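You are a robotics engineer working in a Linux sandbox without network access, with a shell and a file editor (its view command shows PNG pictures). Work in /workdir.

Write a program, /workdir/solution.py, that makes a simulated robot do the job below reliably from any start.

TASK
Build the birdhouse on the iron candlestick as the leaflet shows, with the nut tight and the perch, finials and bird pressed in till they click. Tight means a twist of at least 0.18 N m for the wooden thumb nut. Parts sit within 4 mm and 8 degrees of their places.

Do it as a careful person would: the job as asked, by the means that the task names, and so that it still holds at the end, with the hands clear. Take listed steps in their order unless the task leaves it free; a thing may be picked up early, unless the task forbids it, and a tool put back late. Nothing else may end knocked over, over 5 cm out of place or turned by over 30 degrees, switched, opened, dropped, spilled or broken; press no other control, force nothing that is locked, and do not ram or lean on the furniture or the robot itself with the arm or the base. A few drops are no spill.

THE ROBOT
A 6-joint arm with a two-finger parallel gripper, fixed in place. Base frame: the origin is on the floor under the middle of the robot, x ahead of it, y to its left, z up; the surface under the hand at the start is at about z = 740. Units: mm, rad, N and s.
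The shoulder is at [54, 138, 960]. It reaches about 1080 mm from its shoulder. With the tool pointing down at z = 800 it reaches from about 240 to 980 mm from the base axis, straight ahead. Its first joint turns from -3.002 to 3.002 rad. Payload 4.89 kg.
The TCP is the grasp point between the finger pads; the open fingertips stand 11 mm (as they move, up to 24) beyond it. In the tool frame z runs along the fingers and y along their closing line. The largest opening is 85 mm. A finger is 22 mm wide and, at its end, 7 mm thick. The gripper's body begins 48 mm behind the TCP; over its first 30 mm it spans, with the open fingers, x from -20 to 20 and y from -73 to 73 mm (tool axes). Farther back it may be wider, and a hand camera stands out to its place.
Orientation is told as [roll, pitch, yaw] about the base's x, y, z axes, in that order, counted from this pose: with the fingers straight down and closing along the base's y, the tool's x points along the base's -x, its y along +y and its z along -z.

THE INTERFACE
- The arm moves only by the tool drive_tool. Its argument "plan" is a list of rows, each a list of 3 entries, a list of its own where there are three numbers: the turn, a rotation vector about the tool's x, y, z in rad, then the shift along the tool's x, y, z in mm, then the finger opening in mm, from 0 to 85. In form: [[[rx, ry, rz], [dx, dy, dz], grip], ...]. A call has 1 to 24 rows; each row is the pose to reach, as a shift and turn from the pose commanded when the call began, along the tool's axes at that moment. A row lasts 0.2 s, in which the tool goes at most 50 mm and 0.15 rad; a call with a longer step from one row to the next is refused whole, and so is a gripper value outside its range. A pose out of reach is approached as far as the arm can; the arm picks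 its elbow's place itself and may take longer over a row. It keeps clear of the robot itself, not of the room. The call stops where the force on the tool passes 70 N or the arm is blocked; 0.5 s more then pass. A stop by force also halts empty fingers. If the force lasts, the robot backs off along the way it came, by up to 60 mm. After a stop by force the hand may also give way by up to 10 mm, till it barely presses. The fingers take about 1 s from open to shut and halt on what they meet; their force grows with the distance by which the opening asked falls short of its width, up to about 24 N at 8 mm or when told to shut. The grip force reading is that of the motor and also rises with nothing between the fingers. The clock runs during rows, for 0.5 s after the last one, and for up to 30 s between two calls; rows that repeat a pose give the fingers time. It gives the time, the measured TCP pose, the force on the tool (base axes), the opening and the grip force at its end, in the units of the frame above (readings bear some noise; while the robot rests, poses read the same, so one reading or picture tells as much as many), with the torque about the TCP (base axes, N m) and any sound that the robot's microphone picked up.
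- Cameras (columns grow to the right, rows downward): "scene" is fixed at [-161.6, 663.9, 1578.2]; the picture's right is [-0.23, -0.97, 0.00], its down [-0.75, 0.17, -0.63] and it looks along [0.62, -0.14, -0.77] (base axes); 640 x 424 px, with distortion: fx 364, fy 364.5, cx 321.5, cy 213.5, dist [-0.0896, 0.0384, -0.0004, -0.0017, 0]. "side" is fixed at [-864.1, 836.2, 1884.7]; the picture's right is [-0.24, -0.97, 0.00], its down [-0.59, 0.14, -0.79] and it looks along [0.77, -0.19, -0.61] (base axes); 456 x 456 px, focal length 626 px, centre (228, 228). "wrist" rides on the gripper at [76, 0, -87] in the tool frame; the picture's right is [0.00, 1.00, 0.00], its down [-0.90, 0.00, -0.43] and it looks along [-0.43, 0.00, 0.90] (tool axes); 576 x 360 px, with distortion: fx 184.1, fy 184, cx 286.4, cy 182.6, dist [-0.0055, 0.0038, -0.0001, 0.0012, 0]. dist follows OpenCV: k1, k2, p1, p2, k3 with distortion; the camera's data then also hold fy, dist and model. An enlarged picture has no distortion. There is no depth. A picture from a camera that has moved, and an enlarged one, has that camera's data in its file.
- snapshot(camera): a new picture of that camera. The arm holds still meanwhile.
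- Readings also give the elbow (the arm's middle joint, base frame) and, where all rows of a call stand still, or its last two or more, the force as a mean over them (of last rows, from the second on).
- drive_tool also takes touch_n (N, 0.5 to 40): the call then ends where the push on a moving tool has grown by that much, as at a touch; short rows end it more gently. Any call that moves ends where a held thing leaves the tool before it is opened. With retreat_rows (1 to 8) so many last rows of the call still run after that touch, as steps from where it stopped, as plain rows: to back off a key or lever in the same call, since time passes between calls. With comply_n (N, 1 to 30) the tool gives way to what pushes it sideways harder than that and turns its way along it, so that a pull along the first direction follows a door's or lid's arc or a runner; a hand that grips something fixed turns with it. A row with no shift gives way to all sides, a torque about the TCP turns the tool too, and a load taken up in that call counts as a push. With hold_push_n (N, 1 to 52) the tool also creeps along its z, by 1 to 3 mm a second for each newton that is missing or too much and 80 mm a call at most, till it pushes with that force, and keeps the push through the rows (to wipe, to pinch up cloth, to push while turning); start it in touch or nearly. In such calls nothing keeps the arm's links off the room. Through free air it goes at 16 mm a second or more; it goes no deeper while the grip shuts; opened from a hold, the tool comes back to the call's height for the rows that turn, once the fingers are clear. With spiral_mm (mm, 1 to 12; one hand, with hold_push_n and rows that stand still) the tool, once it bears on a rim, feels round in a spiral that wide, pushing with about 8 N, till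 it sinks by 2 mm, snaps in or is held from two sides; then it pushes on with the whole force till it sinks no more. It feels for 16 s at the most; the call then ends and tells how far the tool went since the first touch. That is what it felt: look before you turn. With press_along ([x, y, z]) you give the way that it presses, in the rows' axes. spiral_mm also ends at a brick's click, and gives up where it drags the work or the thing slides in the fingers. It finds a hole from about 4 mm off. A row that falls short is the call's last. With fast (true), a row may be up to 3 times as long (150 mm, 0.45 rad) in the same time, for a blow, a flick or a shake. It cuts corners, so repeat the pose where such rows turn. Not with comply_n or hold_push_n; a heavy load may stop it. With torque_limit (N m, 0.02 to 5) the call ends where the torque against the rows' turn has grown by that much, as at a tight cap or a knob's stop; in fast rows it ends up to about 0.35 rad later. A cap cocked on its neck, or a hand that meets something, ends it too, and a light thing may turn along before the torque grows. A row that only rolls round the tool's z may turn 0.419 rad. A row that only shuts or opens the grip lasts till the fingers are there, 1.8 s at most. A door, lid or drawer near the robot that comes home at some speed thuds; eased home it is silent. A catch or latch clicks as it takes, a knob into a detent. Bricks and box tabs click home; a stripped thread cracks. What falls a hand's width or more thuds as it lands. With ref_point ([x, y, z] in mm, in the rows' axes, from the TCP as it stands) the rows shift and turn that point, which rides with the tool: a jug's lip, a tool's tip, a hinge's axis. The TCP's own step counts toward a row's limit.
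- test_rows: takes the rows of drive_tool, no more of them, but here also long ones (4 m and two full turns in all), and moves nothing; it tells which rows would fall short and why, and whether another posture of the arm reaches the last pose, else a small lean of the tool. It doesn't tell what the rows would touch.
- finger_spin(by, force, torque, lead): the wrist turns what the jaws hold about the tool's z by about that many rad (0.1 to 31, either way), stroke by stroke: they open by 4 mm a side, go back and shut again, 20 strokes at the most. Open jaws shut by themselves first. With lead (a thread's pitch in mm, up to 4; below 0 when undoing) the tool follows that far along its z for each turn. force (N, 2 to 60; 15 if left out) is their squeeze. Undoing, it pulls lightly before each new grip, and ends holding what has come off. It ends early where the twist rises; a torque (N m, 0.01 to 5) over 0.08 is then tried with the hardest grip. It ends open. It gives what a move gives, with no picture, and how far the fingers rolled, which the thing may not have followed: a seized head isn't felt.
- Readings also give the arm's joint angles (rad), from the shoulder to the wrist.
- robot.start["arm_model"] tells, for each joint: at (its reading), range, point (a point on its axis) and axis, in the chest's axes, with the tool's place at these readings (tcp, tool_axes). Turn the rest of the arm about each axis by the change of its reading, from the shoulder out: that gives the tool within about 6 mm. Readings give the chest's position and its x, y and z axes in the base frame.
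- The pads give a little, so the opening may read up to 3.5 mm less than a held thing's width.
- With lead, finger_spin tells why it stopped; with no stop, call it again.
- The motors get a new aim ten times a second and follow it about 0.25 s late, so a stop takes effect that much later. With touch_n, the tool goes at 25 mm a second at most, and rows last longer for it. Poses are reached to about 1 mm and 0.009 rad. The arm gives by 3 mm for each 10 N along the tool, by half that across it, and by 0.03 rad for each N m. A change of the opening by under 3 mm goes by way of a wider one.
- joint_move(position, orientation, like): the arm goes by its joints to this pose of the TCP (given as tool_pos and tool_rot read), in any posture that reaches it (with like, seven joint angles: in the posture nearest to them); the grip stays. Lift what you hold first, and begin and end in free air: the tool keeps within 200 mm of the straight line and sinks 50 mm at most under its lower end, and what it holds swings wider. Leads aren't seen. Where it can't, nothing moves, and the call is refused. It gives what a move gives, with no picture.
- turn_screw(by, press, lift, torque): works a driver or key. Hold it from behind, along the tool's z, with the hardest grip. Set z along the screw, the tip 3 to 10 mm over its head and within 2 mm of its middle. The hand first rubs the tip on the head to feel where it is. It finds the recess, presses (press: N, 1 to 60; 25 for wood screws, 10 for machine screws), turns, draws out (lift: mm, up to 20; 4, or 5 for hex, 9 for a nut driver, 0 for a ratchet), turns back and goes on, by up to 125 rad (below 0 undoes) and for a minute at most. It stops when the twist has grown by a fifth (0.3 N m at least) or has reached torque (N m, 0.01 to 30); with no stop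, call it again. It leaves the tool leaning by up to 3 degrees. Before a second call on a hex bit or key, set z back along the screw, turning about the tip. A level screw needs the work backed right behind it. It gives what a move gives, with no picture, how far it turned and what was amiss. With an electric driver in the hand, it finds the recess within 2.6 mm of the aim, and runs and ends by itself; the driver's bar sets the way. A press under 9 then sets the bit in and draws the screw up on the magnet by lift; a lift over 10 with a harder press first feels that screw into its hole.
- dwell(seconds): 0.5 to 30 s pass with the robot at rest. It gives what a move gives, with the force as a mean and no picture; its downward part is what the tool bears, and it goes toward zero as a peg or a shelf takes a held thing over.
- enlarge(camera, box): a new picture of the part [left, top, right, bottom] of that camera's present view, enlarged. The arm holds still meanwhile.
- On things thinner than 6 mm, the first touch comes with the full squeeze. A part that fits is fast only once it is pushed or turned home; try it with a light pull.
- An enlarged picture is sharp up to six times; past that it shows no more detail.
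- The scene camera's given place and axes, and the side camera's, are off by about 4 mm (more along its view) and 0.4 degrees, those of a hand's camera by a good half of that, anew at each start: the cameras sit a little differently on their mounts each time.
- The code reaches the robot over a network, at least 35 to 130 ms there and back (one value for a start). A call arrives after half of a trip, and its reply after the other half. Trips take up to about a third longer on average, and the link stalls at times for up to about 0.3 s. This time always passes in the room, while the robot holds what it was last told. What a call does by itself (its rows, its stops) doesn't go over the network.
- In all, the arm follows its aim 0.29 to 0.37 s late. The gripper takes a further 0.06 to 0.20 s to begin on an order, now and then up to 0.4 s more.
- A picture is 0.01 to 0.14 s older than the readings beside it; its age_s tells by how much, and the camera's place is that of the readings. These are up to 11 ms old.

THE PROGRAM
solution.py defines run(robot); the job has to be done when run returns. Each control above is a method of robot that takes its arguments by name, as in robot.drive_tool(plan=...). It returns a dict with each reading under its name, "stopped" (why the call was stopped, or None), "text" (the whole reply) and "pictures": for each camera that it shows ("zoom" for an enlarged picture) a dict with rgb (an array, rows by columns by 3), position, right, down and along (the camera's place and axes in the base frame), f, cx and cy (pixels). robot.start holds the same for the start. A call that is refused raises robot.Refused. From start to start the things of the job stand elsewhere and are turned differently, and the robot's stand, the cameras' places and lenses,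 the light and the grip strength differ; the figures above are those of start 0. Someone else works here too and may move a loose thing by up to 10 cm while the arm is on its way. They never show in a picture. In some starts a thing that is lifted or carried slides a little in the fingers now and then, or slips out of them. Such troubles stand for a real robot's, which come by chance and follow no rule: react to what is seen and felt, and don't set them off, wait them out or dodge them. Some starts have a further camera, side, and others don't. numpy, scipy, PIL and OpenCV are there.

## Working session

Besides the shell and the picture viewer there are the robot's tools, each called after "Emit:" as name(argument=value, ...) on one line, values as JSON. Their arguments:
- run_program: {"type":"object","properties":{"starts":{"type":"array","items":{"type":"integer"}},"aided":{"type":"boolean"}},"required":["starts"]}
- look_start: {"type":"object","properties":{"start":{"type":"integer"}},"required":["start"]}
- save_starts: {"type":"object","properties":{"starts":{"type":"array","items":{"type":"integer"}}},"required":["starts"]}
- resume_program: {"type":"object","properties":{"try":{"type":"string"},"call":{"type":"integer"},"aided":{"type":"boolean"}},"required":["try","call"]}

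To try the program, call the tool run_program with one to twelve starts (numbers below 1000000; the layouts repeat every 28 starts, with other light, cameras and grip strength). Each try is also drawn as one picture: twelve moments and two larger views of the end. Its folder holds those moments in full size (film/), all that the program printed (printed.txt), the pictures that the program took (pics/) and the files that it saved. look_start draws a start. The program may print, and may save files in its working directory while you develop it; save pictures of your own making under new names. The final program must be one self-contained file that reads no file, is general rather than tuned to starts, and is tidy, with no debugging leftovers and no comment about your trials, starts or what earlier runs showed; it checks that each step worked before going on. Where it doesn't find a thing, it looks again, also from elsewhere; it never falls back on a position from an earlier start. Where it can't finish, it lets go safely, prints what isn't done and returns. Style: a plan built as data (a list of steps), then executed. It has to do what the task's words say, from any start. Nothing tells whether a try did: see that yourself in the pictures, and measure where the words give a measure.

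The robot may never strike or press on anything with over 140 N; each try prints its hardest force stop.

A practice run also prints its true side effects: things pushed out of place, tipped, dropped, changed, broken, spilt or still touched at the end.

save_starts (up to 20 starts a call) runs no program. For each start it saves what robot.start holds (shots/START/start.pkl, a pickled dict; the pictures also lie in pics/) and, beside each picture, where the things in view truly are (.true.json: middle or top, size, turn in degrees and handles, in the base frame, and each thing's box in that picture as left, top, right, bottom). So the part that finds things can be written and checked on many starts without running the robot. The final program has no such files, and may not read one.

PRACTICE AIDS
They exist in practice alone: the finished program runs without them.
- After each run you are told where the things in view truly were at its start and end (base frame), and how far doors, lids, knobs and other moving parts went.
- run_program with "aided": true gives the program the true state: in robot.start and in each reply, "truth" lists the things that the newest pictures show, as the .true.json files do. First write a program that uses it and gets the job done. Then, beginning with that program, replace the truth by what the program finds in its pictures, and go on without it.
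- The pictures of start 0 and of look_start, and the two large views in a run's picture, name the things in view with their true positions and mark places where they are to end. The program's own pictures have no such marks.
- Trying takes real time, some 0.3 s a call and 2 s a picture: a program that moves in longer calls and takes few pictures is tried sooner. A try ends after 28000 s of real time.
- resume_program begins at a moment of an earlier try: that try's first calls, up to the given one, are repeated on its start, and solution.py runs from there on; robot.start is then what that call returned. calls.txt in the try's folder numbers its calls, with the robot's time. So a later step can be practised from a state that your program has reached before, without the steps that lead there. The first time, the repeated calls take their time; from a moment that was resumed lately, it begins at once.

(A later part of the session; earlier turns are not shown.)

```bash
cd /workdir && ls && wc -l src/*.py dev/*.py && cat src/a_geometry.py src/b_kit.py
```

```text
__pycache__
dev
mk.sh
mont.py
pics
runs
shots
solution.py
src
start0
   207 src/a_geometry.py
   189 src/b_kit.py
   400 src/c_vision.py
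   127 src/d_arm.py
   352 src/e_plan.py
   570 src/f_build.py
    13 dev/c1.py
    22 dev/c2.py
    15 dev/c3.py
    19 dev/c4.py
    32 dev/dims.py
    38 dev/e1.py
    30 dev/e2.py
    29 dev/e3.py
    29 dev/e4.py
    14 dev/e5.py
    20 dev/e6.py
    22 dev/e7.py
    13 dev/h.py
    51 dev/harness.py
    86 dev/lib0.py
    88 dev/log.py
    21 dev/off.py
    24 dev/p1.py
    32 dev/p2.py
    17 dev/q1.py
    17 dev/q10.py
    28 dev/q11.py
    16 dev/q12.py
    16 dev/q13.py
    19 dev/q14.py
    12 dev/q15.py
     9 dev/q16.py
    17 dev/q17.py
    21 dev/q18.py
    19 dev/q19.py
    37 dev/q2.py
    28 dev/q20.py
    15 dev/q21.py
    18 dev/q3.py
    10 dev/q4.py
    15 dev/q5.py
    17 dev/q6.py
    14 dev/q7.py
    13 dev/q8.py
    17 dev/q9.py
    21 dev/r1.py
    18 dev/res.py
     8 dev/sub.py
    27 dev/t1.py
    14 dev/t2.py
    35 dev/t3.py
    31 dev/t4.py
     7 dev/truths.py
   133 dev/vis0.py
    15 dev/x1.py
    31 dev/x2.py
  3158 total
"""Builds the birdhouse on the iron candlestick, as its leaflet shows.

Lengths are in mm and forces in N. Angles are in degrees, except for joint angles and rotation vectors.
"""
import collections
import functools
import itertools
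import math
from dataclasses import dataclass, replace

import cv2
import numpy as np
from scipy.spatial import ConvexHull
from scipy.spatial.transform import Rotation


class Trouble(Exception):
    """Something did not work, and may be tried again."""


class Failure(Exception):
    """The job cannot be finished."""


# ---------------------------------------------------------------- poses and shapes

class Pose:
    """A rigid placement. pose @ pose composes; pose @ points places the points."""

    def __init__(self, p=(0, 0, 0), R=np.eye(3)):
        self.p, self.R = np.array(p, float), np.array(R, float)

    def __matmul__(self, other):
        if isinstance(other, Pose):
            return Pose(self.R @ other.p + self.p, self.R @ other.R)
        return np.asarray(other, float) @ self.R.T + self.p

    def inverse(self):
        back = np.linalg.inv(self.R)
        return Pose(-back @ self.p, back)

    def moved(self, shift):
        return Pose(self.p + shift, self.R)

    def rotvec(self):
        return Rotation.from_matrix(self.R).as_rotvec()

    def angle(self):
        return math.degrees(np.linalg.norm(self.rotvec()))

    def yaw(self):
        return math.degrees(math.atan2(self.R[1, 0], self.R[0, 0]))

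    def towards(self, other, share):
        step = self.inverse() @ other
        return self @ twist(np.r_[step.p, step.rotvec()] * share)


def twist(x):
    return Pose(x[:3], Rotation.from_rotvec(x[3:]).as_matrix())


def turn(axis, degrees):
    return Pose(R=Rotation.from_euler(axis, degrees, degrees=True).as_matrix())


def about(frame, motion):
    """A motion that is given in a frame, in the base frame."""
    return frame @ motion @ frame.inverse()


def at(x=0.0, y=0.0, z=0.0, yaw=0.0):
    return Pose((x, y, z), turn("z", yaw).R)


X, Y, Z = np.eye(3)
DOWN = Pose(R=np.diag([-1.0, 1.0, -1.0]))


def box(x0, x1, y0, y1, z0, z1):
    return np.array(list(itertools.product((x0, x1), (y0, y1), (z0, z1))), float)


def plate(outline, y0, y1):
    """An (x, z) outline, drawn out along y."""
    return np.array([(x, y, z) for x, z in outline for y in (y0, y1)], float)


def lathe(*profile, sides=20):
    """A (radius, z) profile, turned round z."""
    a = np.arange(sides) * 2 * np.pi / sides
    return np.concatenate([np.c_[r * np.cos(a), r * np.sin(a), np.full(sides, z)] for r, z in profile])


def egg(x, z, length, width, height, pitch=0.0):
    ball = lathe(*[(math.sin(u), math.cos(u)) for u in np.linspace(0.1, np.pi - 0.1, 10)], sides=16)
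    return at(x, 0, z) @ turn("y", -pitch) @ (ball[:, [2, 0, 1]] * [length, width, height])


def slot(x, y, length, width):
    """The rim of a slot in the plane z = 0, with that plane's normal."""
    corners = [(-1, -1), (1, -1), (1, 1), (-1, 1)]
    return np.array([(x + i * length / 2, y + j * width / 2, 0) for i, j in corners]), Z


def bore(pose, radius):
    """The rim of a round hole in the xy plane of a pose, with that plane's normal."""
    return pose @ lathe((radius, 0)), pose.R[:, 2]


class Shape:
    """A union of convex solids, with the rims of its holes and points along all its edges."""

    def __init__(self, solids, rims=(), colour=None, step=2.5):
        self.solids, self.colour, self.planes, edges = solids, colour, [], []
        for points in solids:
            hull = ConvexHull(points)
            normal, corner = hull.equations[:, :3], hull.simplices
            self.planes.append(np.unique(hull.equations.round(5), axis=0))
            i, k = np.nonzero(hull.neighbors > np.arange(len(normal))[:, None])
            j = hull.neighbors[i, k]
            rows = np.c_[points[corner[i, (k + 1) % 3]], points[corner[i, (k + 2) % 3]], normal[i], normal[j]]
            edges.append(rows[(normal[i] * normal[j]).sum(1) < 0.99999])
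        edges += [np.c_[loop, np.roll(loop, -1, 0), np.tile(n, (len(loop), 2))] for loop, n in rims]
        start, end, left, right = np.split(np.concatenate(edges), 4, axis=1)
        length = np.linalg.norm(end - start, axis=1)
        count = np.maximum(1, np.round(length / step)).astype(int)
        e = np.repeat(np.arange(len(count)), count)
        along = (np.arange(len(e)) - np.repeat(np.cumsum(count) - count, count) + 0.5) / count[e]
        self.points = start[e] + along[:, None] * (end - start)[e]
        self.tangent = ((end - start) / length[:, None])[e]
        self.weight = np.minimum(1, (length / count)[e] / step)
        self.left, self.right = left[e], right[e]
        bend = (self.left * self.right).sum(1)
        self.sharp = (bend < 0.8) | (bend > 0.999999)
        self.corners = np.concatenate(solids)
        self.low, self.high = self.corners.min(0), self.corners.max(0)
        self.middle, self.radius = (self.low + self.high) / 2, np.linalg.norm(self.high - self.low) / 2

    def inner(self):
        """Points spread evenly through the shape."""
        points = np.random.default_rng(0).uniform(self.low, self.high, (3000, 3))
        return points[self.depths(points) < -1.5][:60]

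    def centre(self):
        """The centre of mass."""
        points = np.random.default_rng(0).uniform(self.low, self.high, (20000, 3))
        return points[self.depths(points) < 0].mean(0)

    def depths(self, points):
        """How far outside each point lies."""
        return np.min([(points @ planes[:, :3].T + planes[:, 3]).max(1) for planes in self.planes], axis=0)

    def hides(self, points, eye, margin):
        """Which points lie behind this shape, grown by the margin, as seen from the eye."""
        hidden = np.zeros(len(points), bool)
        ray = points - eye
        aside = np.linalg.norm(np.cross(ray, self.middle - eye), axis=1)
        near = np.nonzero(aside < (self.radius + 3) * np.linalg.norm(ray, axis=1))[0]
        for planes in self.planes if len(near) else ():
            a = points[near] @ planes[:, :3].T + planes[:, 3] - margin
            b = planes[:, :3] @ eye + planes[:, 3] - margin
            cut = a / np.where(a == b, 1e-9, a - b)
            enter = np.where((a > 0) & (b <= 0), cut, 0).max(1)
            leave = np.where((a <= 0) & (b > 0), cut, 1).min(1)
            hidden[near] |= (enter < leave) & ~((a > 0) & (b > 0)).any(1)
        return hidden

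    def outline(self, eye):
        """The edge points that show from the eye."""
        ray = eye - self.points
        a, b = (ray * self.left).sum(1) > 0, (ray * self.right).sum(1) > 0
        shown = np.nonzero((a != b) | (self.sharp & a & b))[0]
        return shown[~self.hides(self.points[shown], eye, -0.15)]

    def distance(self, points, far):
        """How near the nearest of the points is, up to far."""
        points = points[((points > self.low - far) & (points < self.high + far)).all(1)]
        return self.depths(points).min(initial=far)


@dataclass(eq=False)
class Thing:
    name: str
    shape: Shape
    pose: Pose

    def moved(self, motion):
        return Thing(self.name, self.shape, motion @ self.pose)

    def middle(self):
        return self.pose @ self.shape.middle

    def corners(self):
        return self.pose @ self.shape.corners

    def gap(self, other, far):
        """The room between two things, up to far."""
        if np.linalg.norm(self.middle() - other.middle()) > self.shape.radius + other.shape.radius + far:
            return far
        relative = self.pose.inverse() @ other.pose
        return min(self.shape.distance(relative @ other.shape.points, far),
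                   other.shape.distance(relative.inverse() @ self.shape.points, far))


# ---------------------------------------------------------------- the kit

GABLE_Y, WALL_X, PICKET_Y, PICKET_XS = 42.0, 40.0, -94.0, (19.0, -19.0, 41.0, -41.0, 63.0, -63.0)
PERCH_Z, PEAK_Z, RIDGE_Z, FINIAL_Y = 41.0, 122.0, 92.0, 50.0
TABLE_Z, SEAT_Z, STUD_Z = 740.0, 86.7, 95.0
PEG = lathe((4, 0), (4, -11), sides=12)


def gable(*rims):
    """Origin: the middle of the lower edge. The cleats that guide the walls are on the +y side."""
    cleats = [plate([(x + s * 3.5, 1), (x + s * 11.5, 1), (x + s * 11.5, 61.6), (x + s * 6.5, 61.6),
                     (x + s * 3.5, 56)], 6.01, 11) for x in (-WALL_X, WALL_X) for s in (-1, 1)]
    board = plate([(-52, 0), (52, 0), (52, 70), (0, PEAK_Z), (-52, 70)], -6, 6)
    shape = Shape([board, box(-25, 25, -6, 6, -11, -0.01), *cleats], rims, "red")
    shape.inner = np.array([(x, y, z) for x, y, z in shape.inner if z > 62 or (abs(x) < 27 and z > 0)])
    return shape


CANDLESTICK = Shape([box(-62, 62, -62, 62, 0, 8.7), lathe((46, 8.71), (46, 14), (12, 30), sides=32),
                     lathe((36, 68), (36, 74.7), sides=32), box(-10.9, 10.9, -10.9, 10.9, 74.71, 84.1),
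                     lathe((4, 84.11), (4, STUD_Z), sides=12)], colour="black")
FLOOR = Shape([box(-76, 76, -104.5, 60.5, -12, 0), box(-20, 20, -71.5, -55, 0.01, 15)],
              [slot(0, 0, 24.8, 24.8), slot(0, GABLE_Y, 53.5, 15), slot(0, -GABLE_Y, 53.5, 15),
               *[slot(x, PICKET_Y, 17.4, 9.1) for x in PICKET_XS]], "green")
NUT = Shape([lathe((16.9, 0.7), (16.6, 16.8), sides=32)], [bore(at(z=0.7) @ turn("x", 180), 4.3)], "brown")
BACK_GABLE = gable()
FRONT_GABLE = gable(bore(at(0, -6, 74.7) @ turn("x", 90), 15), bore(at(0, 6, 74.7) @ turn("x", -90), 15),
                    bore(at(0, -6, PERCH_Z) @ turn("x", 90), 6))
WALL = Shape([box(-35.3, 35.3, -3, 3, 0, 77)], colour="red")
PICKET = Shape([plate([(-7, 0), (7, 0), (7, 43), (0, 52), (-7, 43)], -3, 3)], colour="white")
ROOF = Shape([box(-9.55, 9.55, -64, 64, 68, RIDGE_Z),
              *[plate([(s * 0.01, 65.6), (s * 65.6, 0), (s * 69.4, 3.8), (s * 3.8, 69.4)], -64, 64) for s in (-1, 1)]],
             [bore(at(0, y, RIDGE_Z), 5.8) for y in (-FINIAL_Y, 0, FINIAL_Y)], "grey")
FINIAL = Shape([lathe((8.1, 0.01), (8.1, 3.7), (5, 6.6)), lathe((5, 6.61), (8.5, 11.8), (8.5, 21.6), (2.8, 28.4)),
                lathe((2.8, 28.41), (0.65, 34.5)), PEG], colour="white")
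PERCH = Shape([lathe((6.6, 0.01), (6.6, 2.6), (5, 5.3)), lathe((5, 5.31), (5, 28.6)),
               lathe((5, 28.61), (8, 30), (8, 36.4), (4.5, 39.6), (1, 40)), PEG], colour="pine")
BIRD = Shape([egg(1.7, 20.8, 20, 11.5, 11.5, 14.3), egg(15.9, 33.6, 8, 8, 8), egg(-20.5, 24.1, 13.5, 4, 3.6, -19.5),
              at(0, 0, 33.6) @ turn("y", 90) @ lathe((2.2, 24.1), (0.2, 30.3), sides=8),
              lathe((6.8, 0.01), (6.8, 3)), lathe((2.5, 3.01), (2.5, 12), sides=12), PEG], colour="blue")
LEAFLET = Shape([np.array([(x, y, z) for x in (-211, 211) for y, z in ((0, 0), (149, 263), (191, 0))])], colour="white")


def holder(length, width, height, rims):
    return Shape([box(-length / 2, length / 2, -width / 2, width / 2, 0, height)],
                 [(loop + Z * height, normal) for loop, normal in rims])


PICKET_ROWS = list(itertools.product((-24, 24), (-50, 0, 50)))
GABLE_RACK = holder(270, 60, 19.5, [slot(x, 0, 53.5, 15) for x in (-72, 72)])
WALL_RACK = holder(210, 54, 20, [slot(x, 0, 74, 9.1) for x in (-54, 54)])
PICKET_RACK = holder(90, 150, 18, [slot(x, y, 17.4, 9.1) for x, y in PICKET_ROWS])
TRAY = holder(90, 150, 21.5, [bore(at(x, y), 5.8) for x in (-24, 24) for y in (-40, 40)])

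# What stands together on the table: (name, shape, pose), the thing that carries the others first.
GROUPS = [
    [("gable rack", GABLE_RACK, at()), ("front gable", FRONT_GABLE, at(72, 0, 19.6)),
     ("back gable", BACK_GABLE, at(-72, 0, 19.6))],
    [("wall rack", WALL_RACK, at()), ("wall 1", WALL, at(-54, 0, 5.6)), ("wall 2", WALL, at(54, 0, 5.6))],
    [("leaflet", LEAFLET, at())],
    [("floor", FLOOR, at(z=12))],
    [("candlestick", CANDLESTICK, at())],
    [("roof", ROOF, at())],
    [("picket rack", PICKET_RACK, at()),
     *[(f"picket {i + 1}", PICKET, at(x, y, 7)) for i, (x, y) in enumerate(PICKET_ROWS)]],
    [("tray", TRAY, at()), ("perch", PERCH, at(-24, -40, 22)), ("finial 1", FINIAL, at(24, -40, 22)),
     ("finial 2", FINIAL, at(-24, 40, 22)), ("bird", BIRD, at(24, 40, 22, 90))],
    [("nut", NUT, at())],
]

# The motions that leave a part as it was.
ROUND, HALF_TURNS = [at(yaw=a) for a in range(0, 360, 30)], [at(), at(yaw=180)]
SYMMETRIES = {FLOOR: [at()], FRONT_GABLE: [at()], BACK_GABLE: [at()], BIRD: [at()], PICKET: HALF_TURNS, ROOF: HALF_TURNS,
              WALL: HALF_TURNS + [at(z=77) @ turn(axis, 180) for axis in "xy"], NUT: ROUND, FINIAL: ROUND, PERCH: ROUND}


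def squared(shape, pose):
    """The same pose; for a round part that is not upright, with its y axis level."""
    if SYMMETRIES.get(shape) is not ROUND or abs(pose.R[2, 2]) > 0.98:
        return pose
    return pose @ at(yaw=math.degrees(math.atan2(pose.R[2, 1], pose.R[2, 0])))


def misplacement(thing, goal):
    """How far a thing's middle is from where it would be in the goal pose, and by how much it is turned."""
    errors = [(goal @ same).inverse() @ thing.pose for same in SYMMETRIES.get(thing.shape, [Pose()])]
    error = min(errors, key=Pose.angle)
    angle = math.degrees(math.acos(min(1, error.R[2, 2]))) if SYMMETRIES.get(thing.shape) is ROUND else error.angle()
    return math.dist(error @ thing.shape.middle, thing.shape.middle), angle


@functools.cache
def rests(shape):
    """The poses in which a part can rest on the plane z = 0 with its centre over the origin, the lowest first."""
    planes, poses = ConvexHull(shape.corners).equations, []
    heights = -(planes[:, :3] @ shape.centre + planes[:, 3])
    for height, down in zip(np.sort(heights), planes[np.argsort(heights), :3]):
        stable = (planes[:, :3] @ (shape.centre + height * down) + planes[:, 3]).max() < 0.01
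        if stable and all((pose @ same).R[2] @ down > -0.9 for pose in poses for same in SYMMETRIES[shape]):
            lying = squared(shape, Pose(R=Rotation.align_vectors([-Z], [down])[0].as_matrix()))
            poses.append(lying.moved(Z * height - lying @ shape.centre))
    return poses


# ---------------------------------------------------------------- the robot's build

SHOULDER = np.array([60.0, 0.0, 960.0])
UPPER_ARM, FOREARM, WRIST_SIDE, WRIST_OUT, WRIST_TO_TCP = 425.0, 392.0, 134.0, 100.0, 242.0
ROLL_LIMIT = 2.98
CAMERA_MOUNT = at(75.6, 0, -87.5) @ turn("y", -25.5) @ turn("z", 90)


def fingertip(opening):
    """How far the fingertips stand beyond the TCP."""
    return math.sqrt(57.15 ** 2 - (opening / 2 - 5.6) ** 2) - 32.9


def pads(opening):
    tip = fingertip(opening)
    half = [(11, tip - 37.5), (11, tip - 4), (9.8, tip - 1.2), (7, tip)]
    outline = [(s * x, z) for x, z in half for s in (-1, 1)]
    return [plate(outline, s * opening / 2, s * (opening / 2 + 6.6)) for s in (-1, 1)]


@functools.cache
def hand_shape(opening):
    """The gripper and its camera in the tool frame."""
    def link(half_width, side, *joints, radius=6.5):
        return np.array([(x, side * (y + radius * math.cos(a)), z + radius * math.sin(a)) for y, z in joints
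                         for a in np.arange(8) * np.pi / 4 for x in (-half_width, half_width)])

    inner, tip = opening / 2, fingertip(opening)
    swing = math.asin((inner - 5.6) / 57.15) - 0.70
    knuckle = (30.6 + 31.8 * math.cos(swing + 0.13), -83.4 - 31.8 * math.sin(swing + 0.13))
    solids = [lathe((38, -78), (42, -150), (42, -200), sides=12), box(-20, 20, -38, 38, -78, -62),
              box(-56, -38, -17, 17, -135, -70), CAMERA_MOUNT @ box(-19, 19, -19, 19, -32, -8), *pads(opening)]
    for side in (-1, 1):
        solids += [link(7.5, side, (inner + 6.5, tip - 30), (inner + 7.8, tip - 45), (inner + 25.7, tip - 51)),
                   link(19.5, side, (inner + 7.8, tip - 45), (12.7, -77)),
                   link(13.5, side, (inner + 25.7, tip - 51), knuckle, (30.6, -83.4))]
    return Shape(solids, step=4)


def hand_at(tool, opening):
    return Thing("hand", hand_shape(round(min(85, max(1, opening)))), tool)


def joints_for(tool):
    """The six joint angles for a tool pose, and how much farther the arm could stretch."""
    axis = tool.R[:, 2]
    wrist = tool.p - WRIST_TO_TCP * axis - SHOULDER
    pan = math.atan2(wrist[1], wrist[0]) - math.asin(WRIST_SIDE / max(WRIST_SIDE, math.hypot(*wrist[:2])))
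    out, side = np.array([math.cos(pan), math.sin(pan), 0]), np.array([-math.sin(pan), math.cos(pan), 0])
    link = np.cross(axis, side)
    bend = math.atan2(np.linalg.norm(link), axis @ side)
    link /= np.linalg.norm(link) + 1e-12
    x, z = (wrist - WRIST_OUT * link) @ out, (wrist - WRIST_OUT * link)[2]
    elbow = math.acos(np.clip((x * x + z * z - UPPER_ARM ** 2 - FOREARM ** 2) / (2 * UPPER_ARM * FOREARM), -1, 1))
    lift = math.atan2(x, z) - math.atan2(FOREARM * math.sin(elbow), UPPER_ARM + FOREARM * math.cos(elbow))
    pitch = lift + elbow + math.atan2(link[2], link @ out)
    roll = math.atan2(link @ tool.R[:, 1], -link @ tool.R[:, 0])
    return np.array([pan, lift, elbow, pitch, bend, roll]), UPPER_ARM + FOREARM - math.hypot(x, z)


def arm_at(joints):
    """The tool pose for six joint angles, and points along the wrist and the forearm."""
    pan, lift, elbow, pitch, bend, roll = joints
    out, side = np.array([math.cos(pan), math.sin(pan), 0]), np.array([-math.sin(pan), math.cos(pan), 0])
    fore = math.sin(lift + elbow) * out + math.cos(lift + elbow) * Z
    end = SHOULDER + UPPER_ARM * (math.sin(lift) * out + math.cos(lift) * Z) + FOREARM * fore
    link = math.cos(pitch - lift - elbow) * out + math.sin(pitch - lift - elbow) * Z
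    wrist = end + WRIST_SIDE * side + WRIST_OUT * link
    axis = math.cos(bend) * side + math.sin(bend) * np.cross(side, link)
    x = -math.cos(roll) * link - math.sin(roll) * np.cross(axis, link)
    points = [wrist, wrist - WRIST_OUT * link, end + WRIST_SIDE / 2 * side, *[end - d * fore for d in (0, 80, 160, 240)]]
    return Pose(wrist + WRIST_TO_TCP * axis, np.c_[x, np.cross(axis, x), axis]), np.array(points)


def reachable(tool, spare=3.0):
    joints, slack = joints_for(tool)
    return slack >= spare and abs(joints[5]) < ROLL_LIMIT and 0.35 < joints[4] < np.pi - 0.35


def polar(point):
    """Radius and bearing of a point about the arm's base."""
    x, y = np.asarray(point)[:2] - SHOULDER[:2]
    return math.hypot(x, y), math.degrees(math.atan2(y, x))
```

```bash
cd /workdir && cat src/d_arm.py src/e_plan.py
```

```text
# ---------------------------------------------------------------- moving

class Arm:
    """The robot's controls, in poses of the base frame."""

    def __init__(self, robot):
        self.robot, self.mount, self.grip, self.heard = robot, CAMERA_MOUNT, 85.0, ""
        self.read(robot.start)
        self.aim = self.tool
        scene = robot.start["pictures"]["scene"]
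        axes = Rotation.from_matrix(np.c_[scene["right"], scene["down"], scene["along"]])
        self.fixed = Pose(scene["position"], axes.as_matrix())

    def read(self, reply):
        self.reply = reply
        self.tool = Pose(reply["tool_pos"], Rotation.from_euler("xyz", reply["tool_rot"]).as_matrix() @ DOWN.R)
        self.opening, self.force = reply["grip_width"], np.array(reply["force"])
        self.heard += str(reply.get("heard") or "")

    def follow(self, waypoints, stride=45.0, **options):
        """Goes straight from one pose to the next. Returns why it was stopped, if it was."""
        poses = [self.aim]
        for goal in waypoints:
            start = poses[-1]
            step = start.inverse() @ goal
            count = max(1, math.ceil(np.linalg.norm(step.p) / stride), math.ceil(step.angle() / min(7, stride / 4)))
            poses += [start.towards(goal, (k + 1) / count) for k in range(count)]
        poses = poses[1:]
        while poses:
            steps = [self.aim.inverse() @ pose for pose in poses[:24]]
            steps = list(itertools.takewhile(lambda s: s.angle() < 110, steps))
            goal, poses = poses[len(steps) - 1], poses[len(steps):]
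            plan = [[s.rotvec().tolist(), s.p.tolist(), self.grip] for s in steps]
            self.read(self.robot.drive_tool(plan=plan, **options))
            strayed = np.linalg.norm(self.tool.p - goal.p) > 5 or {"comply_n", "hold_push_n"} & set(options)
            self.aim = self.tool if strayed or self.reply["stopped"] else goal.towards(self.tool, 0.35)
            if self.reply["stopped"]:
                return self.reply["stopped"]
        return None

    def set_grip(self, opening):
        self.grip = float(opening)
        self.read(self.robot.drive_tool(plan=[[[0, 0, 0], [0, 0, 0], self.grip]]))

    def rest(self, seconds=0.5):
        self.read(self.robot.dwell(seconds=seconds))

    def spin(self, **how):
        self.read(self.robot.finger_spin(**how))
        self.aim, self.grip = self.tool, self.opening

    def camera(self, name, tool):
        return tool @ self.mount if name == "wrist" else self.fixed

    def preview(self, tool, camera="wrist"):
        """A view that tells what a camera would take in with the tool at a pose."""
        wide = self.robot.start["pictures"][camera]
        return View(wide["rgb"], wide["f"], (wide["cx"], wide["cy"]), self.camera(camera, tool),
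                    hand_at(tool, self.opening))

    def look(self, points, margin=12.0, camera="wrist"):
        """An enlarged picture that takes in the points."""
        wide = self.robot.start["pictures"][camera]
        size, (k1, k2) = np.array(wide["rgb"].shape[1::-1], float), wide.get("dist", (0, 0))[:2]
        local = self.camera(camera, self.tool).inverse() @ points
        depth = np.maximum(local[:, 2:], 30)
        rays = local[:, :2] / depth
        square = np.minimum(1, (rays ** 2).sum(1, keepdims=True))
        pixels = rays * (1 + k1 * square + k2 * square ** 2) * wide["f"] + [wide["cx"], wide["cy"]]
        low, high = (pixels - margin * wide["f"] / depth).min(0), (pixels + margin * wide["f"] / depth).max(0)
        half = size / 2 * np.clip(((high - low) / size).max(), 1 / 6, 1)
        centre = np.clip((low + high) / 2, half, size - half)
        return self.enlarge(np.r_[centre - half, centre + half], camera)

    def enlarge(self, corners, camera="wrist"):
        picture = self.robot.enlarge(camera=camera, box=[float(c) for c in corners])["pictures"]["zoom"]
        return View(picture["rgb"], picture["f"], (picture["cx"] - 0.5, picture["cy"] - 0.5),
                    self.camera(camera, self.tool), hand_at(self.tool, self.opening))

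    def fingers(self):
        return Thing("fingers", Shape(pads(self.opening)), self.tool)

    def panorama(self):
        """A sharp picture of all that the hand's camera sees before the fingers, put together from six."""
        wide = self.robot.start["pictures"]["wrist"]
        size = np.array(wide["rgb"].shape[1::-1]) // 3
        rgb, centre = np.zeros((6 * size[1] - 8, 9 * size[0] - 12, 3), np.uint8), 3 * np.array([wide["cx"], wide["cy"]]) - 8
        for corner in itertools.product(range(3), range(2)):
            tile = self.enlarge(np.r_[corner * size, corner * size + size])
            scale = 3 * wide["f"] / tile.focal
            cv2.warpAffine(tile.rgb, np.c_[np.eye(2) * scale, centre - scale * tile.centre], rgb.shape[1::-1], rgb,
                           cv2.INTER_LINEAR, cv2.BORDER_TRANSPARENT)
        return View(rgb, 3 * wide["f"], centre, tile.camera, tile.hand)


def viewpoint(point, distance, yaw, tilt=0.0, above=10.0, aside=0.0):
    """The tool pose that has a point at a distance from the camera, so far above and beside its axis."""
    attitude = turn("z", yaw) @ turn("y", tilt) @ DOWN
    return attitude.moved(point - attitude @ CAMERA_MOUNT @ turn("x", above) @ turn("y", aside) @ (Z * distance))


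def outward(point):
    return turn("z", polar(point)[1]) @ X


def drawn_in(tool):
    """The pose, moved towards the robot as far as the arm's reach demands."""
    while joints_for(tool)[1] < 4 and polar(tool.p)[0] > 400:
        tool = tool.moved(-2 * outward(tool.p))
    return tool


def rise(pose, height):
    path = []
    while pose.p[2] < height - 0.1:
        pose = drawn_in(pose.moved(Z * min(25, height - pose.p[2])))
        path.append(pose)
    return path


def swing(start, goal):
    """Poses from start to goal with the joints turning evenly, so that the wrist stays within its range."""
    a, b = joints_for(start)[0], joints_for(goal)[0]
    count = math.ceil(max(abs(b - a).max() / 0.11, np.linalg.norm(goal.p - start.p) / 40, 1))
    return [arm_at(a + (b - a) * k / count)[0] for k in range(1, count)] + [goal]


# ---------------------------------------------------------------- the plan

@dataclass(eq=False)
class Spot:
    """A place for a part: on which thing (None: the table) and where on it.

    The part slides in by the depth along its own z, and may lean about its x by the play while it does.
    """
    base: str | None
    pose: Pose
    depth: float = 0.0
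    play: float = 0.0


@dataclass(eq=False)
class Step:
    label: str
    shape: Shape
    spot: Spot
    finish: str = "set"


NUT_SPOT = Spot("floor", at(), STUD_Z - SEAT_Z)
PLAN = [
    Step("the floor on the candlestick", FLOOR, Spot("candlestick", at(z=SEAT_Z), 21)),
    Step("the nut", NUT, NUT_SPOT, "screw"),
    Step("the back gable", BACK_GABLE, Spot("floor", at(0, GABLE_Y, 0, 180), 11, 3)),
    Step("the front gable", FRONT_GABLE, Spot("floor", at(0, -GABLE_Y), 11, 3)),
    *[Step("a side wall", WALL, Spot("floor", at(x, 0, 0, 90), 84)) for x in (WALL_X, -WALL_X)],
    Step("the perch", PERCH, Spot("front gable", at(0, -6, PERCH_Z) @ turn("x", 90), 11), "click"),
    *[Step("a picket", PICKET, Spot("floor", at(x, PICKET_Y, -9), 9, 3)) for x in PICKET_XS],
    Step("the roof", ROOF, Spot("floor", at(z=56.4), 16)),
    *[Step("a finial", FINIAL, Spot("roof", at(0, y, RIDGE_Z), 11), "click") for y in (FINIAL_Y, -FINIAL_Y)],
    Step("the bird", BIRD, Spot("roof", at(z=RIDGE_Z), 11), "click"),
]

# Where each part stands in its rack or tray.
HOMES = {name: Spot(group[0][0], pose, 14 if shape is WALL else 11, 0 if group[0][1] is TRAY else 3)
         for group in GROUPS for name, shape, pose in group[1:]}


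# ---------------------------------------------------------------- grasps

APPROACH_GAP, RELEASE_GAP, SLOT_GAP = 16.0, 7.0, 6.0


@dataclass(eq=False)
class Grasp:
    """The tool's pose in a part's frame, the width held, and how much less it is liked than the best.

    A shallow grasp holds only the rim of a board; in a slotted one the fingers stand in slots of the part.
    """
    tool: Pose
    width: float
    cost: float = 0.0
    shallow: bool = False
    slotted: bool = False

    def opening(self, gap):
        return min(85.0, self.width + (SLOT_GAP if self.slotted else gap))


def both(*angles):
    return sorted({s * a for a in angles for s in (-1, 1)})


def pinches(point, beyond, width, tilts=(0,), leans=(0,), yaw=0, cost=0.0):
    """Grasps whose fingertips pass a point of the part by some way, with the hand either way round.

    Untilted, the fingers point down and close along y, turned by the yaw. The hand tilts about the closing line
    and leans across it.
    """
    reach = fingertip(width) - beyond
    return [Grasp(at(*point, yaw) @ turn("y", tilt) @ turn("x", lean) @ at(z=reach, yaw=flip) @ DOWN,
                  width, cost + (tilt / 35) ** 2 + abs(lean) / 8)
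            for tilt in tilts for lean in leans for flip in (0, 180)]


def edge_pinches(point, thickness, tilts, leans):
    """Grasps on the rim of a board with the hand leaning: so shallow that the board wedges without turning."""
    grasps = []
    for tilt, lean in itertools.product(tilts, leans):
        a = math.radians(abs(lean))
        depth = thickness * max(0.58, math.tan(a + 0.08))
        middle = np.array(point) + turn("y", tilt) @ (-Z * depth / 2)
        grasps += pinches(middle, (depth * math.cos(a) - thickness * math.sin(a)) / 2,
                          thickness * math.cos(a) + depth * math.sin(a), [tilt], [lean], cost=3 + (lean / 20) ** 2)
    return [replace(grasp, shallow=True) for grasp in grasps]


def low_pinches(points, up, closing, width, tilts=both(0, 32, 45, 58), cost=3.0, **kind):
    """Grasps for a part that lies with one of its directions up: the pads reach down to a point and no farther."""
    grasps = []
    for (rank, point), grasp in itertools.product(enumerate(points), pinches((0, 0, 0), 0, width, tilts)):
        corners = grasp.tool @ np.concatenate(pads(width))
        lowest = corners[corners[:, 2] < corners[:, 2].min() + 0.3].mean(0)
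        tool = Pose(point, np.c_[np.cross(closing, up), closing, up]) @ grasp.tool.moved(-lowest)
        grasps.append(Grasp(tool, width, cost + grasp.cost + rank / 2, **kind))
    return grasps


def grid(xs, ys, zs):
    return list(itertools.product(xs, ys, zs))


EAVES, SLOPE = (X - Z) / math.sqrt(2), (X + Z) / math.sqrt(2)
GABLE_GRASPS = [
    *pinches((0, 0, 107), 11, 12, both(0, 15, 30, 45)),
    *[g for s in (-1, 1) for g in pinches((s * 18, 0, 84), 6, 12, (s * 15, s * 30, s * 45), cost=1)],
    *[g for s in (-1, 1) for g in pinches((s * 26, 0, 80), 4, 12, (s * 60, s * 68, s * 76), cost=1)],
    *edge_pinches((0, 0, PEAK_Z), 12, both(0, 20, 40), both(5, 10, 15, 20, 25, 30, 35)),
    *low_pinches(grid((-WALL_X, WALL_X), [6.8], (45, 20)), Y, X, 23),
    *low_pinches(grid([0], (4, 0), (-10, -13)), -Y, X, 50),
    *low_pinches(grid([0], (-4, 0), (-10, -13)), Y, X, 50),
    *low_pinches([(0, 0, 6)], -Z, Y, 12, both(0, 30, 60))]
GRASPS = {
    FLOOR: [*low_pinches([(0, 0, -8.5)], Z, Y, 71.4, both(0, 15, 30, 45), 0, slotted=True),
            *low_pinches([(0, 0, -3.5)], -Z, Y, 71.4, both(0, 45), slotted=True),
            *pinches((0, -63.2, 8), 5.5, 40, yaw=90, cost=3), *pinches((0, -63.2, 8), 5.5, 16.5, cost=4),
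            *pinches((0, -63.2, 8), 2, 40, both(15, 30), yaw=90, cost=4)],
    NUT: [*pinches((0, 0, 9), 6, 34), *low_pinches([(0, 0, 3)], Z, Y, 34, both(20, 45, 55)),
          *low_pinches([(0, 0, 14)], -Z, Y, 34), *low_pinches([(-6, 0, 9)], X, Y, 34, [0])],
    BACK_GABLE: GABLE_GRASPS,
    FRONT_GABLE: GABLE_GRASPS,
    WALL: [*[g for x in (-15, 0, 15) for g in pinches((x, 0, 66), 10, 6, both(0, 12, 24, 36), cost=abs(x) / 20)],
           *edge_pinches((0, 0, 77), 6, [0], both(5, 10, 15, 20, 25)),
           *pinches((24, 0, 66), 6, 6, (30, 45, 60, 75), cost=2),
           *low_pinches(grid([0], (-1.2, 0.3), (52, 38.5, 66)), Y, X, 70.6),
           *low_pinches(grid((0, 22), (-1.2, 0.3), [38.5]), Y, Z, 77, cost=5)],
    PERCH: [*pinches((0, 0, 33.2), 8, 16, (30, 38, 45)), *low_pinches(grid((-6, -3.5), [0], [31]), X, Y, 16),
            *low_pinches([(-3.5, 0, 17)], X, Y, 10, both(0, 15), cost=5)],
    PICKET: [*pinches((0, 0, 36), 8, 6), *pinches((0, 0, 35), 4, 6, both(15, 25, 35)),
             *pinches((0, 0, 34), 1.5, 6, both(45, 55)), *pinches((0, 0, 29), 0, 14, both(50, 60), yaw=90),
             *low_pinches(grid([0], (-1.2, 0.3), (32, 20, 8)), Y, X, 14),
             *low_pinches(grid((-4.5, 0), [0], (32, 14)), X, Y, 6)],
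    ROOF: [*pinches((0, 0, 83), 9, 19, both(0, 15, 30), yaw=90),
           *[g for y in (-35, 35) for g in pinches((0, y, 83), 3, 19, both(45, 58), yaw=90, cost=2)],
           *low_pinches(grid([50], (0, -40, 40), [19.4]), EAVES, SLOPE, 5.4, both(0, 45))],
    FINIAL: [*pinches((0, 0, 17), 9, 17, both(0, 12, 24, 36)), *low_pinches(grid((-6.5, -4), [0], [16]), X, Y, 17)],
    BIRD: [*pinches((1.7, 0, 20.8), 9, 23, both(0, 15, 30), both(0, 8, 16)),
           *low_pinches(grid([-1.5], (-7, -4), [30]), Y, X, 63), *low_pinches(grid([-1.5], (7, 4), [30]), -Y, X, 63),
           *low_pinches([(0, -3, -4)], Y, X, 13.6, [0], 6), *low_pinches([(0, 3, -4)], -Y, X, 13.6, [0], 6)],
}


@functools.cache
def grasps_of(shape):
    """The grasps of a part at which the hand touches it with the pads alone, the best first."""
    part = Thing("part", shape, Pose())
    return sorted((g for g in GRASPS[shape] if g.slotted or hand_at(g.tool, g.opening(4)).gap(part, 1) > 0.5),
                  key=lambda g: g.cost)


# ---------------------------------------------------------------- keeping clear

LINK_RADIUS = 62.0
MISS_COST, SLOT_COST, TABLE_COST = 2.0, 6.0, 14.0


def back_off(tool, distance):
    """The pose that far back along the fingers, drawn in as far as the arm's reach demands."""
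    return drawn_in(tool @ at(z=-distance))


def posture_cost(tool):
    """Prefers a wrist far from its stop, the camera uppermost, and fingers that point away from the robot."""
    if tool.R[2, 2] > 0.2 or not reachable(tool):
        return math.inf
    joints, slack = joints_for(tool)
    return ((joints[5] / 3) ** 4 + max(0, -tool.R[2, 0]) + max(0, 1 - slack / 12)
            + 0.5 * math.hypot(*tool.R[:2, 2]) - 0.5 * tool.R[:, 2] @ outward(tool.p))


@dataclass
class Stance:
    """How a part stands in a spot while it is held: how it leans, and which of its like sides is which."""
    cost: float
    lean: Pose = None
    same: Pose = None


@dataclass
class Move:
    """With which grasp, opening and stance to pick a part up, and where to take it."""
    cost: float
    grasp: Grasp = None
    opening: float = 0.0
    stance: Stance = None
    spot: Spot = None


class Scene:
    """Where the things on the table are, and how the hand can move among them."""

    def __init__(self, table):
        self.table, self.things, self.spots, self.area = table, {}, dict(HOMES), None
        self.misses = collections.Counter()

    def others(self, *things):
        names = {thing.name for thing in things if thing}
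        return [t for t in self.things.values() if t.name not in names]

    def carrier(self, thing):
        spot = self.spots.get(thing.name)
        return self.carrier(self.things[spot.base]) if spot and spot.base else thing

    def group(self, thing):
        """All that stands together with a thing, the carrier first."""
        carrier = self.carrier(thing)
        return [carrier] + [t for t in self.others(carrier) if self.carrier(t) is carrier]

    def space(self, things, motion, far):
        """The room, up to far, that things would have among the rest of the kit after a motion."""
        return min((thing.moved(motion).gap(other, far) for thing in things for other in self.others(*things)
                    if other.shape is not LEAFLET), default=far)

    def pose_of(self, spot):
        return self.things[spot.base].pose @ spot.pose if spot.base else spot.pose

    def way_out(self, spot, lean):
        return (self.pose_of(spot) @ lean).R[:, 2] if spot.depth else Z

    def free_place(self, part):
        """The roomiest point of the table amid the kit that the hand reaches with ease."""
        corners = np.concatenate([t.pose @ t.shape.points[::5] for t in self.others(part)])[:, :2]
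        points = np.random.default_rng(0).dirichlet(np.full(len(self.area), 0.3), 600) @ self.area
        return np.r_[max(points, key=lambda p: np.linalg.norm(corners - p, axis=1).min()
                         - max(0, abs(polar(p)[0] - 620) - 80)), self.table]

    def room(self, tool, opening, obstacles, far, load=None):
        """The least room, up to far, round the hand, the arm's wrist and a load: (shape, pose in the hand)."""
        bodies = [hand_at(tool, opening)] + ([Thing("load", load[0], tool @ load[1])] if load else [])
        links = arm_at(joints_for(tool)[0])[1]
        gaps = [far, links[:, 2].min() - self.table - LINK_RADIUS]
        gaps += [body.corners()[:, 2].min() - self.table for body in bodies]
        for thing in obstacles:
            gaps += [body.gap(thing, far) for body in bodies]
            gaps.append(thing.shape.distance(thing.pose.inverse() @ links, far + LINK_RADIUS) - LINK_RADIUS)
        return min(gaps)

    def crowding(self, part, out, tool, width, opening, least):
        """How cramped it is to come to a part, grasp it and draw it out, or the reverse."""
        if not reachable(tool.moved(out)):
            return math.inf
        others, room = self.others(part), 6.0
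        for pose, size, obstacles in ((tool, width, others), (tool, opening, others), (tool.moved(out), width, others),
                                      (back_off(tool, 20), opening, [part, *others])):
            room = self.room(pose, size, obstacles, room)
            if room < least:
                return math.inf
        return (6 - room) / 3

    def stance(self, part, spot, grasp, gap, least=1.5):
        """The best way for a part to stand in a spot with the hand on it."""
        pose, ways = self.pose_of(spot), []
        for lean in both(0, 0 if grasp.shallow else spot.play):
            for same in SYMMETRIES[part.shape]:
                tool = pose @ turn("x", lean) @ same @ grasp.tool
                askew = spot is NUT_SPOT and (tool.R[2, 2] > -0.998 or math.dist(tool.p[:2], pose.p[:2]) > 2.5)
                ways.append(Stance(math.inf if askew else posture_cost(tool) + abs(lean) / 5, turn("x", lean), same))
        best = Stance(math.inf)
        for way in sorted(ways, key=lambda w: w.cost):
            if way.cost < best.cost - 0.1:
                standing = Thing(part.name, part.shape, pose @ way.lean @ way.same)
                way.cost += self.crowding(standing, self.way_out(spot, way.lean) * (spot.depth + 4),
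                                          standing.pose @ grasp.tool, grasp.width, grasp.opening(gap), least)
                best = min(best, way, key=lambda w: w.cost)
        return best

    def stations(self, part):
        """Vacant spots where a part can stand while the hand changes its grasp: slots first, then the table."""
        kinds = {FRONT_GABLE, BACK_GABLE} if part.shape in (FRONT_GABLE, BACK_GABLE) else {part.shape}
        spots = [HOMES[name] for group in GROUPS for name, shape, _ in group[1:] if shape in kinds]
        if len(kinds) > 1:
            spots += [step.spot for step in PLAN if step.shape in kinds]
            spots += [replace(spot, pose=spot.pose @ at(yaw=180)) for spot in spots]
        spots = [s for s in spots if all(math.dist(t.pose.p, self.pose_of(s).p) > 10 for t in self.others(part))]
        if len(kinds) > 1 or part.name not in HOMES:
            place = self.free_place(part)
            spots += [Spot(None, at(*place, yaw) @ rest) for rest in rests(part.shape) for yaw in range(0, 360, 45)]
        return spots

    def is_supported(self, part, motion):
        """Whether a part could lie where a motion takes it: on something and not inside it."""
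        moved = part.moved(motion)
        return (buried(moved.pose @ part.shape.inner, self.others(part), self.table).mean() < 0.3
                and min(moved.corners()[:, 2].min() - self.table, self.space([part], motion, 6)) < 6)

    def sits_in(self, part, spot):
        shift, angle = misplacement(part, self.pose_of(spot))
        return shift < 3.5 and angle < 7

    def spot_of(self, part, spots):
        """The spot that a part stands in, if any; only a likeness of it, if the part does not sit as it should."""
        for spot in spots:
            local = self.pose_of(spot).inverse() @ part.pose
            if math.hypot(*local.p[:2]) < 9 and -6 < local.p[2] < spot.depth and local.R[2, 2] > 0.85:
                return spot if self.sits_in(part, spot) else replace(spot, play=0)
        return None

    def source(self, part):
        """The spot that a part is in, just as it stands."""
        return replace(self.spots.get(part.name) or Spot(None, None), base=None, pose=part.pose)

    def next_move(self, part, goal, gap=APPROACH_GAP, least=1.5):
        """The first move of the cheapest chain that takes a part to its goal, by way of stations if need be."""
        stance = functools.cache(functools.partial(self.stance, part))

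        def best_move(here, there, limit):
            best = Move(limit)
            for grasp in itertools.takewhile(lambda g: g.cost < best.cost - 0.1, grasps_of(part.shape)):
                pick = stance(here, grasp, gap, least)
                cost = grasp.cost + pick.cost + MISS_COST * self.misses[part.name, grasp]
                if cost < best.cost:
                    cost += stance(there, grasp, RELEASE_GAP, least).cost
                    best = min(best, Move(cost, grasp, grasp.opening(gap), pick, there), key=lambda move: move.cost)
            return best

        reached, waiting = {self.source(part): (0.0, None)}, [goal, *self.stations(part)]
        while reached:
            here = min(reached, key=lambda spot: reached[spot][0])
            total, first = reached.pop(here)
            if here is goal:
                return first
            waiting = [spot for spot in waiting if spot is not here]
            for there in waiting:
                base = total + (0 if there is goal else SLOT_COST if there.base else TABLE_COST)
                move = best_move(here, there, min(reached.get(s, [math.inf])[0] for s in (there, goal)) - base)
                if move.grasp:
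                    reached[there] = (base + move.cost, first or move)
        return None

    def route(self, start, goal, opening, obstacles, load):
        """The lowest way from one tool pose to another that keeps well clear: up, across and down."""
        ends = [(pose, self.room(pose, opening, obstacles, 25, load)) for pose in (start, goal)]
        best = (-math.inf, None)
        for height in max(start.p[2], goal.p[2]) + np.arange(0, 330, 30):
            up, down = rise(start, height), [goal, *rise(goal, height)][::-1]
            legs, spare = [up, swing((up or [start])[-1], down[0]), down[1:]], 0.0
            for pose in itertools.chain(*legs):
                wanted = min(25, *(room - 1 + 0.2 * np.linalg.norm(pose.p - end.p) for end, room in ends))
                spare = min(spare, self.room(pose, opening, obstacles, wanted, load) - wanted)
                if spare < best[0]:
                    break
            best = max(best, (spare, legs), key=lambda b: b[0])
            if spare > -0.1:
                break
        if best[0] < -12:
            raise Trouble("there is no clear way for the hand")
        return best[1]
```

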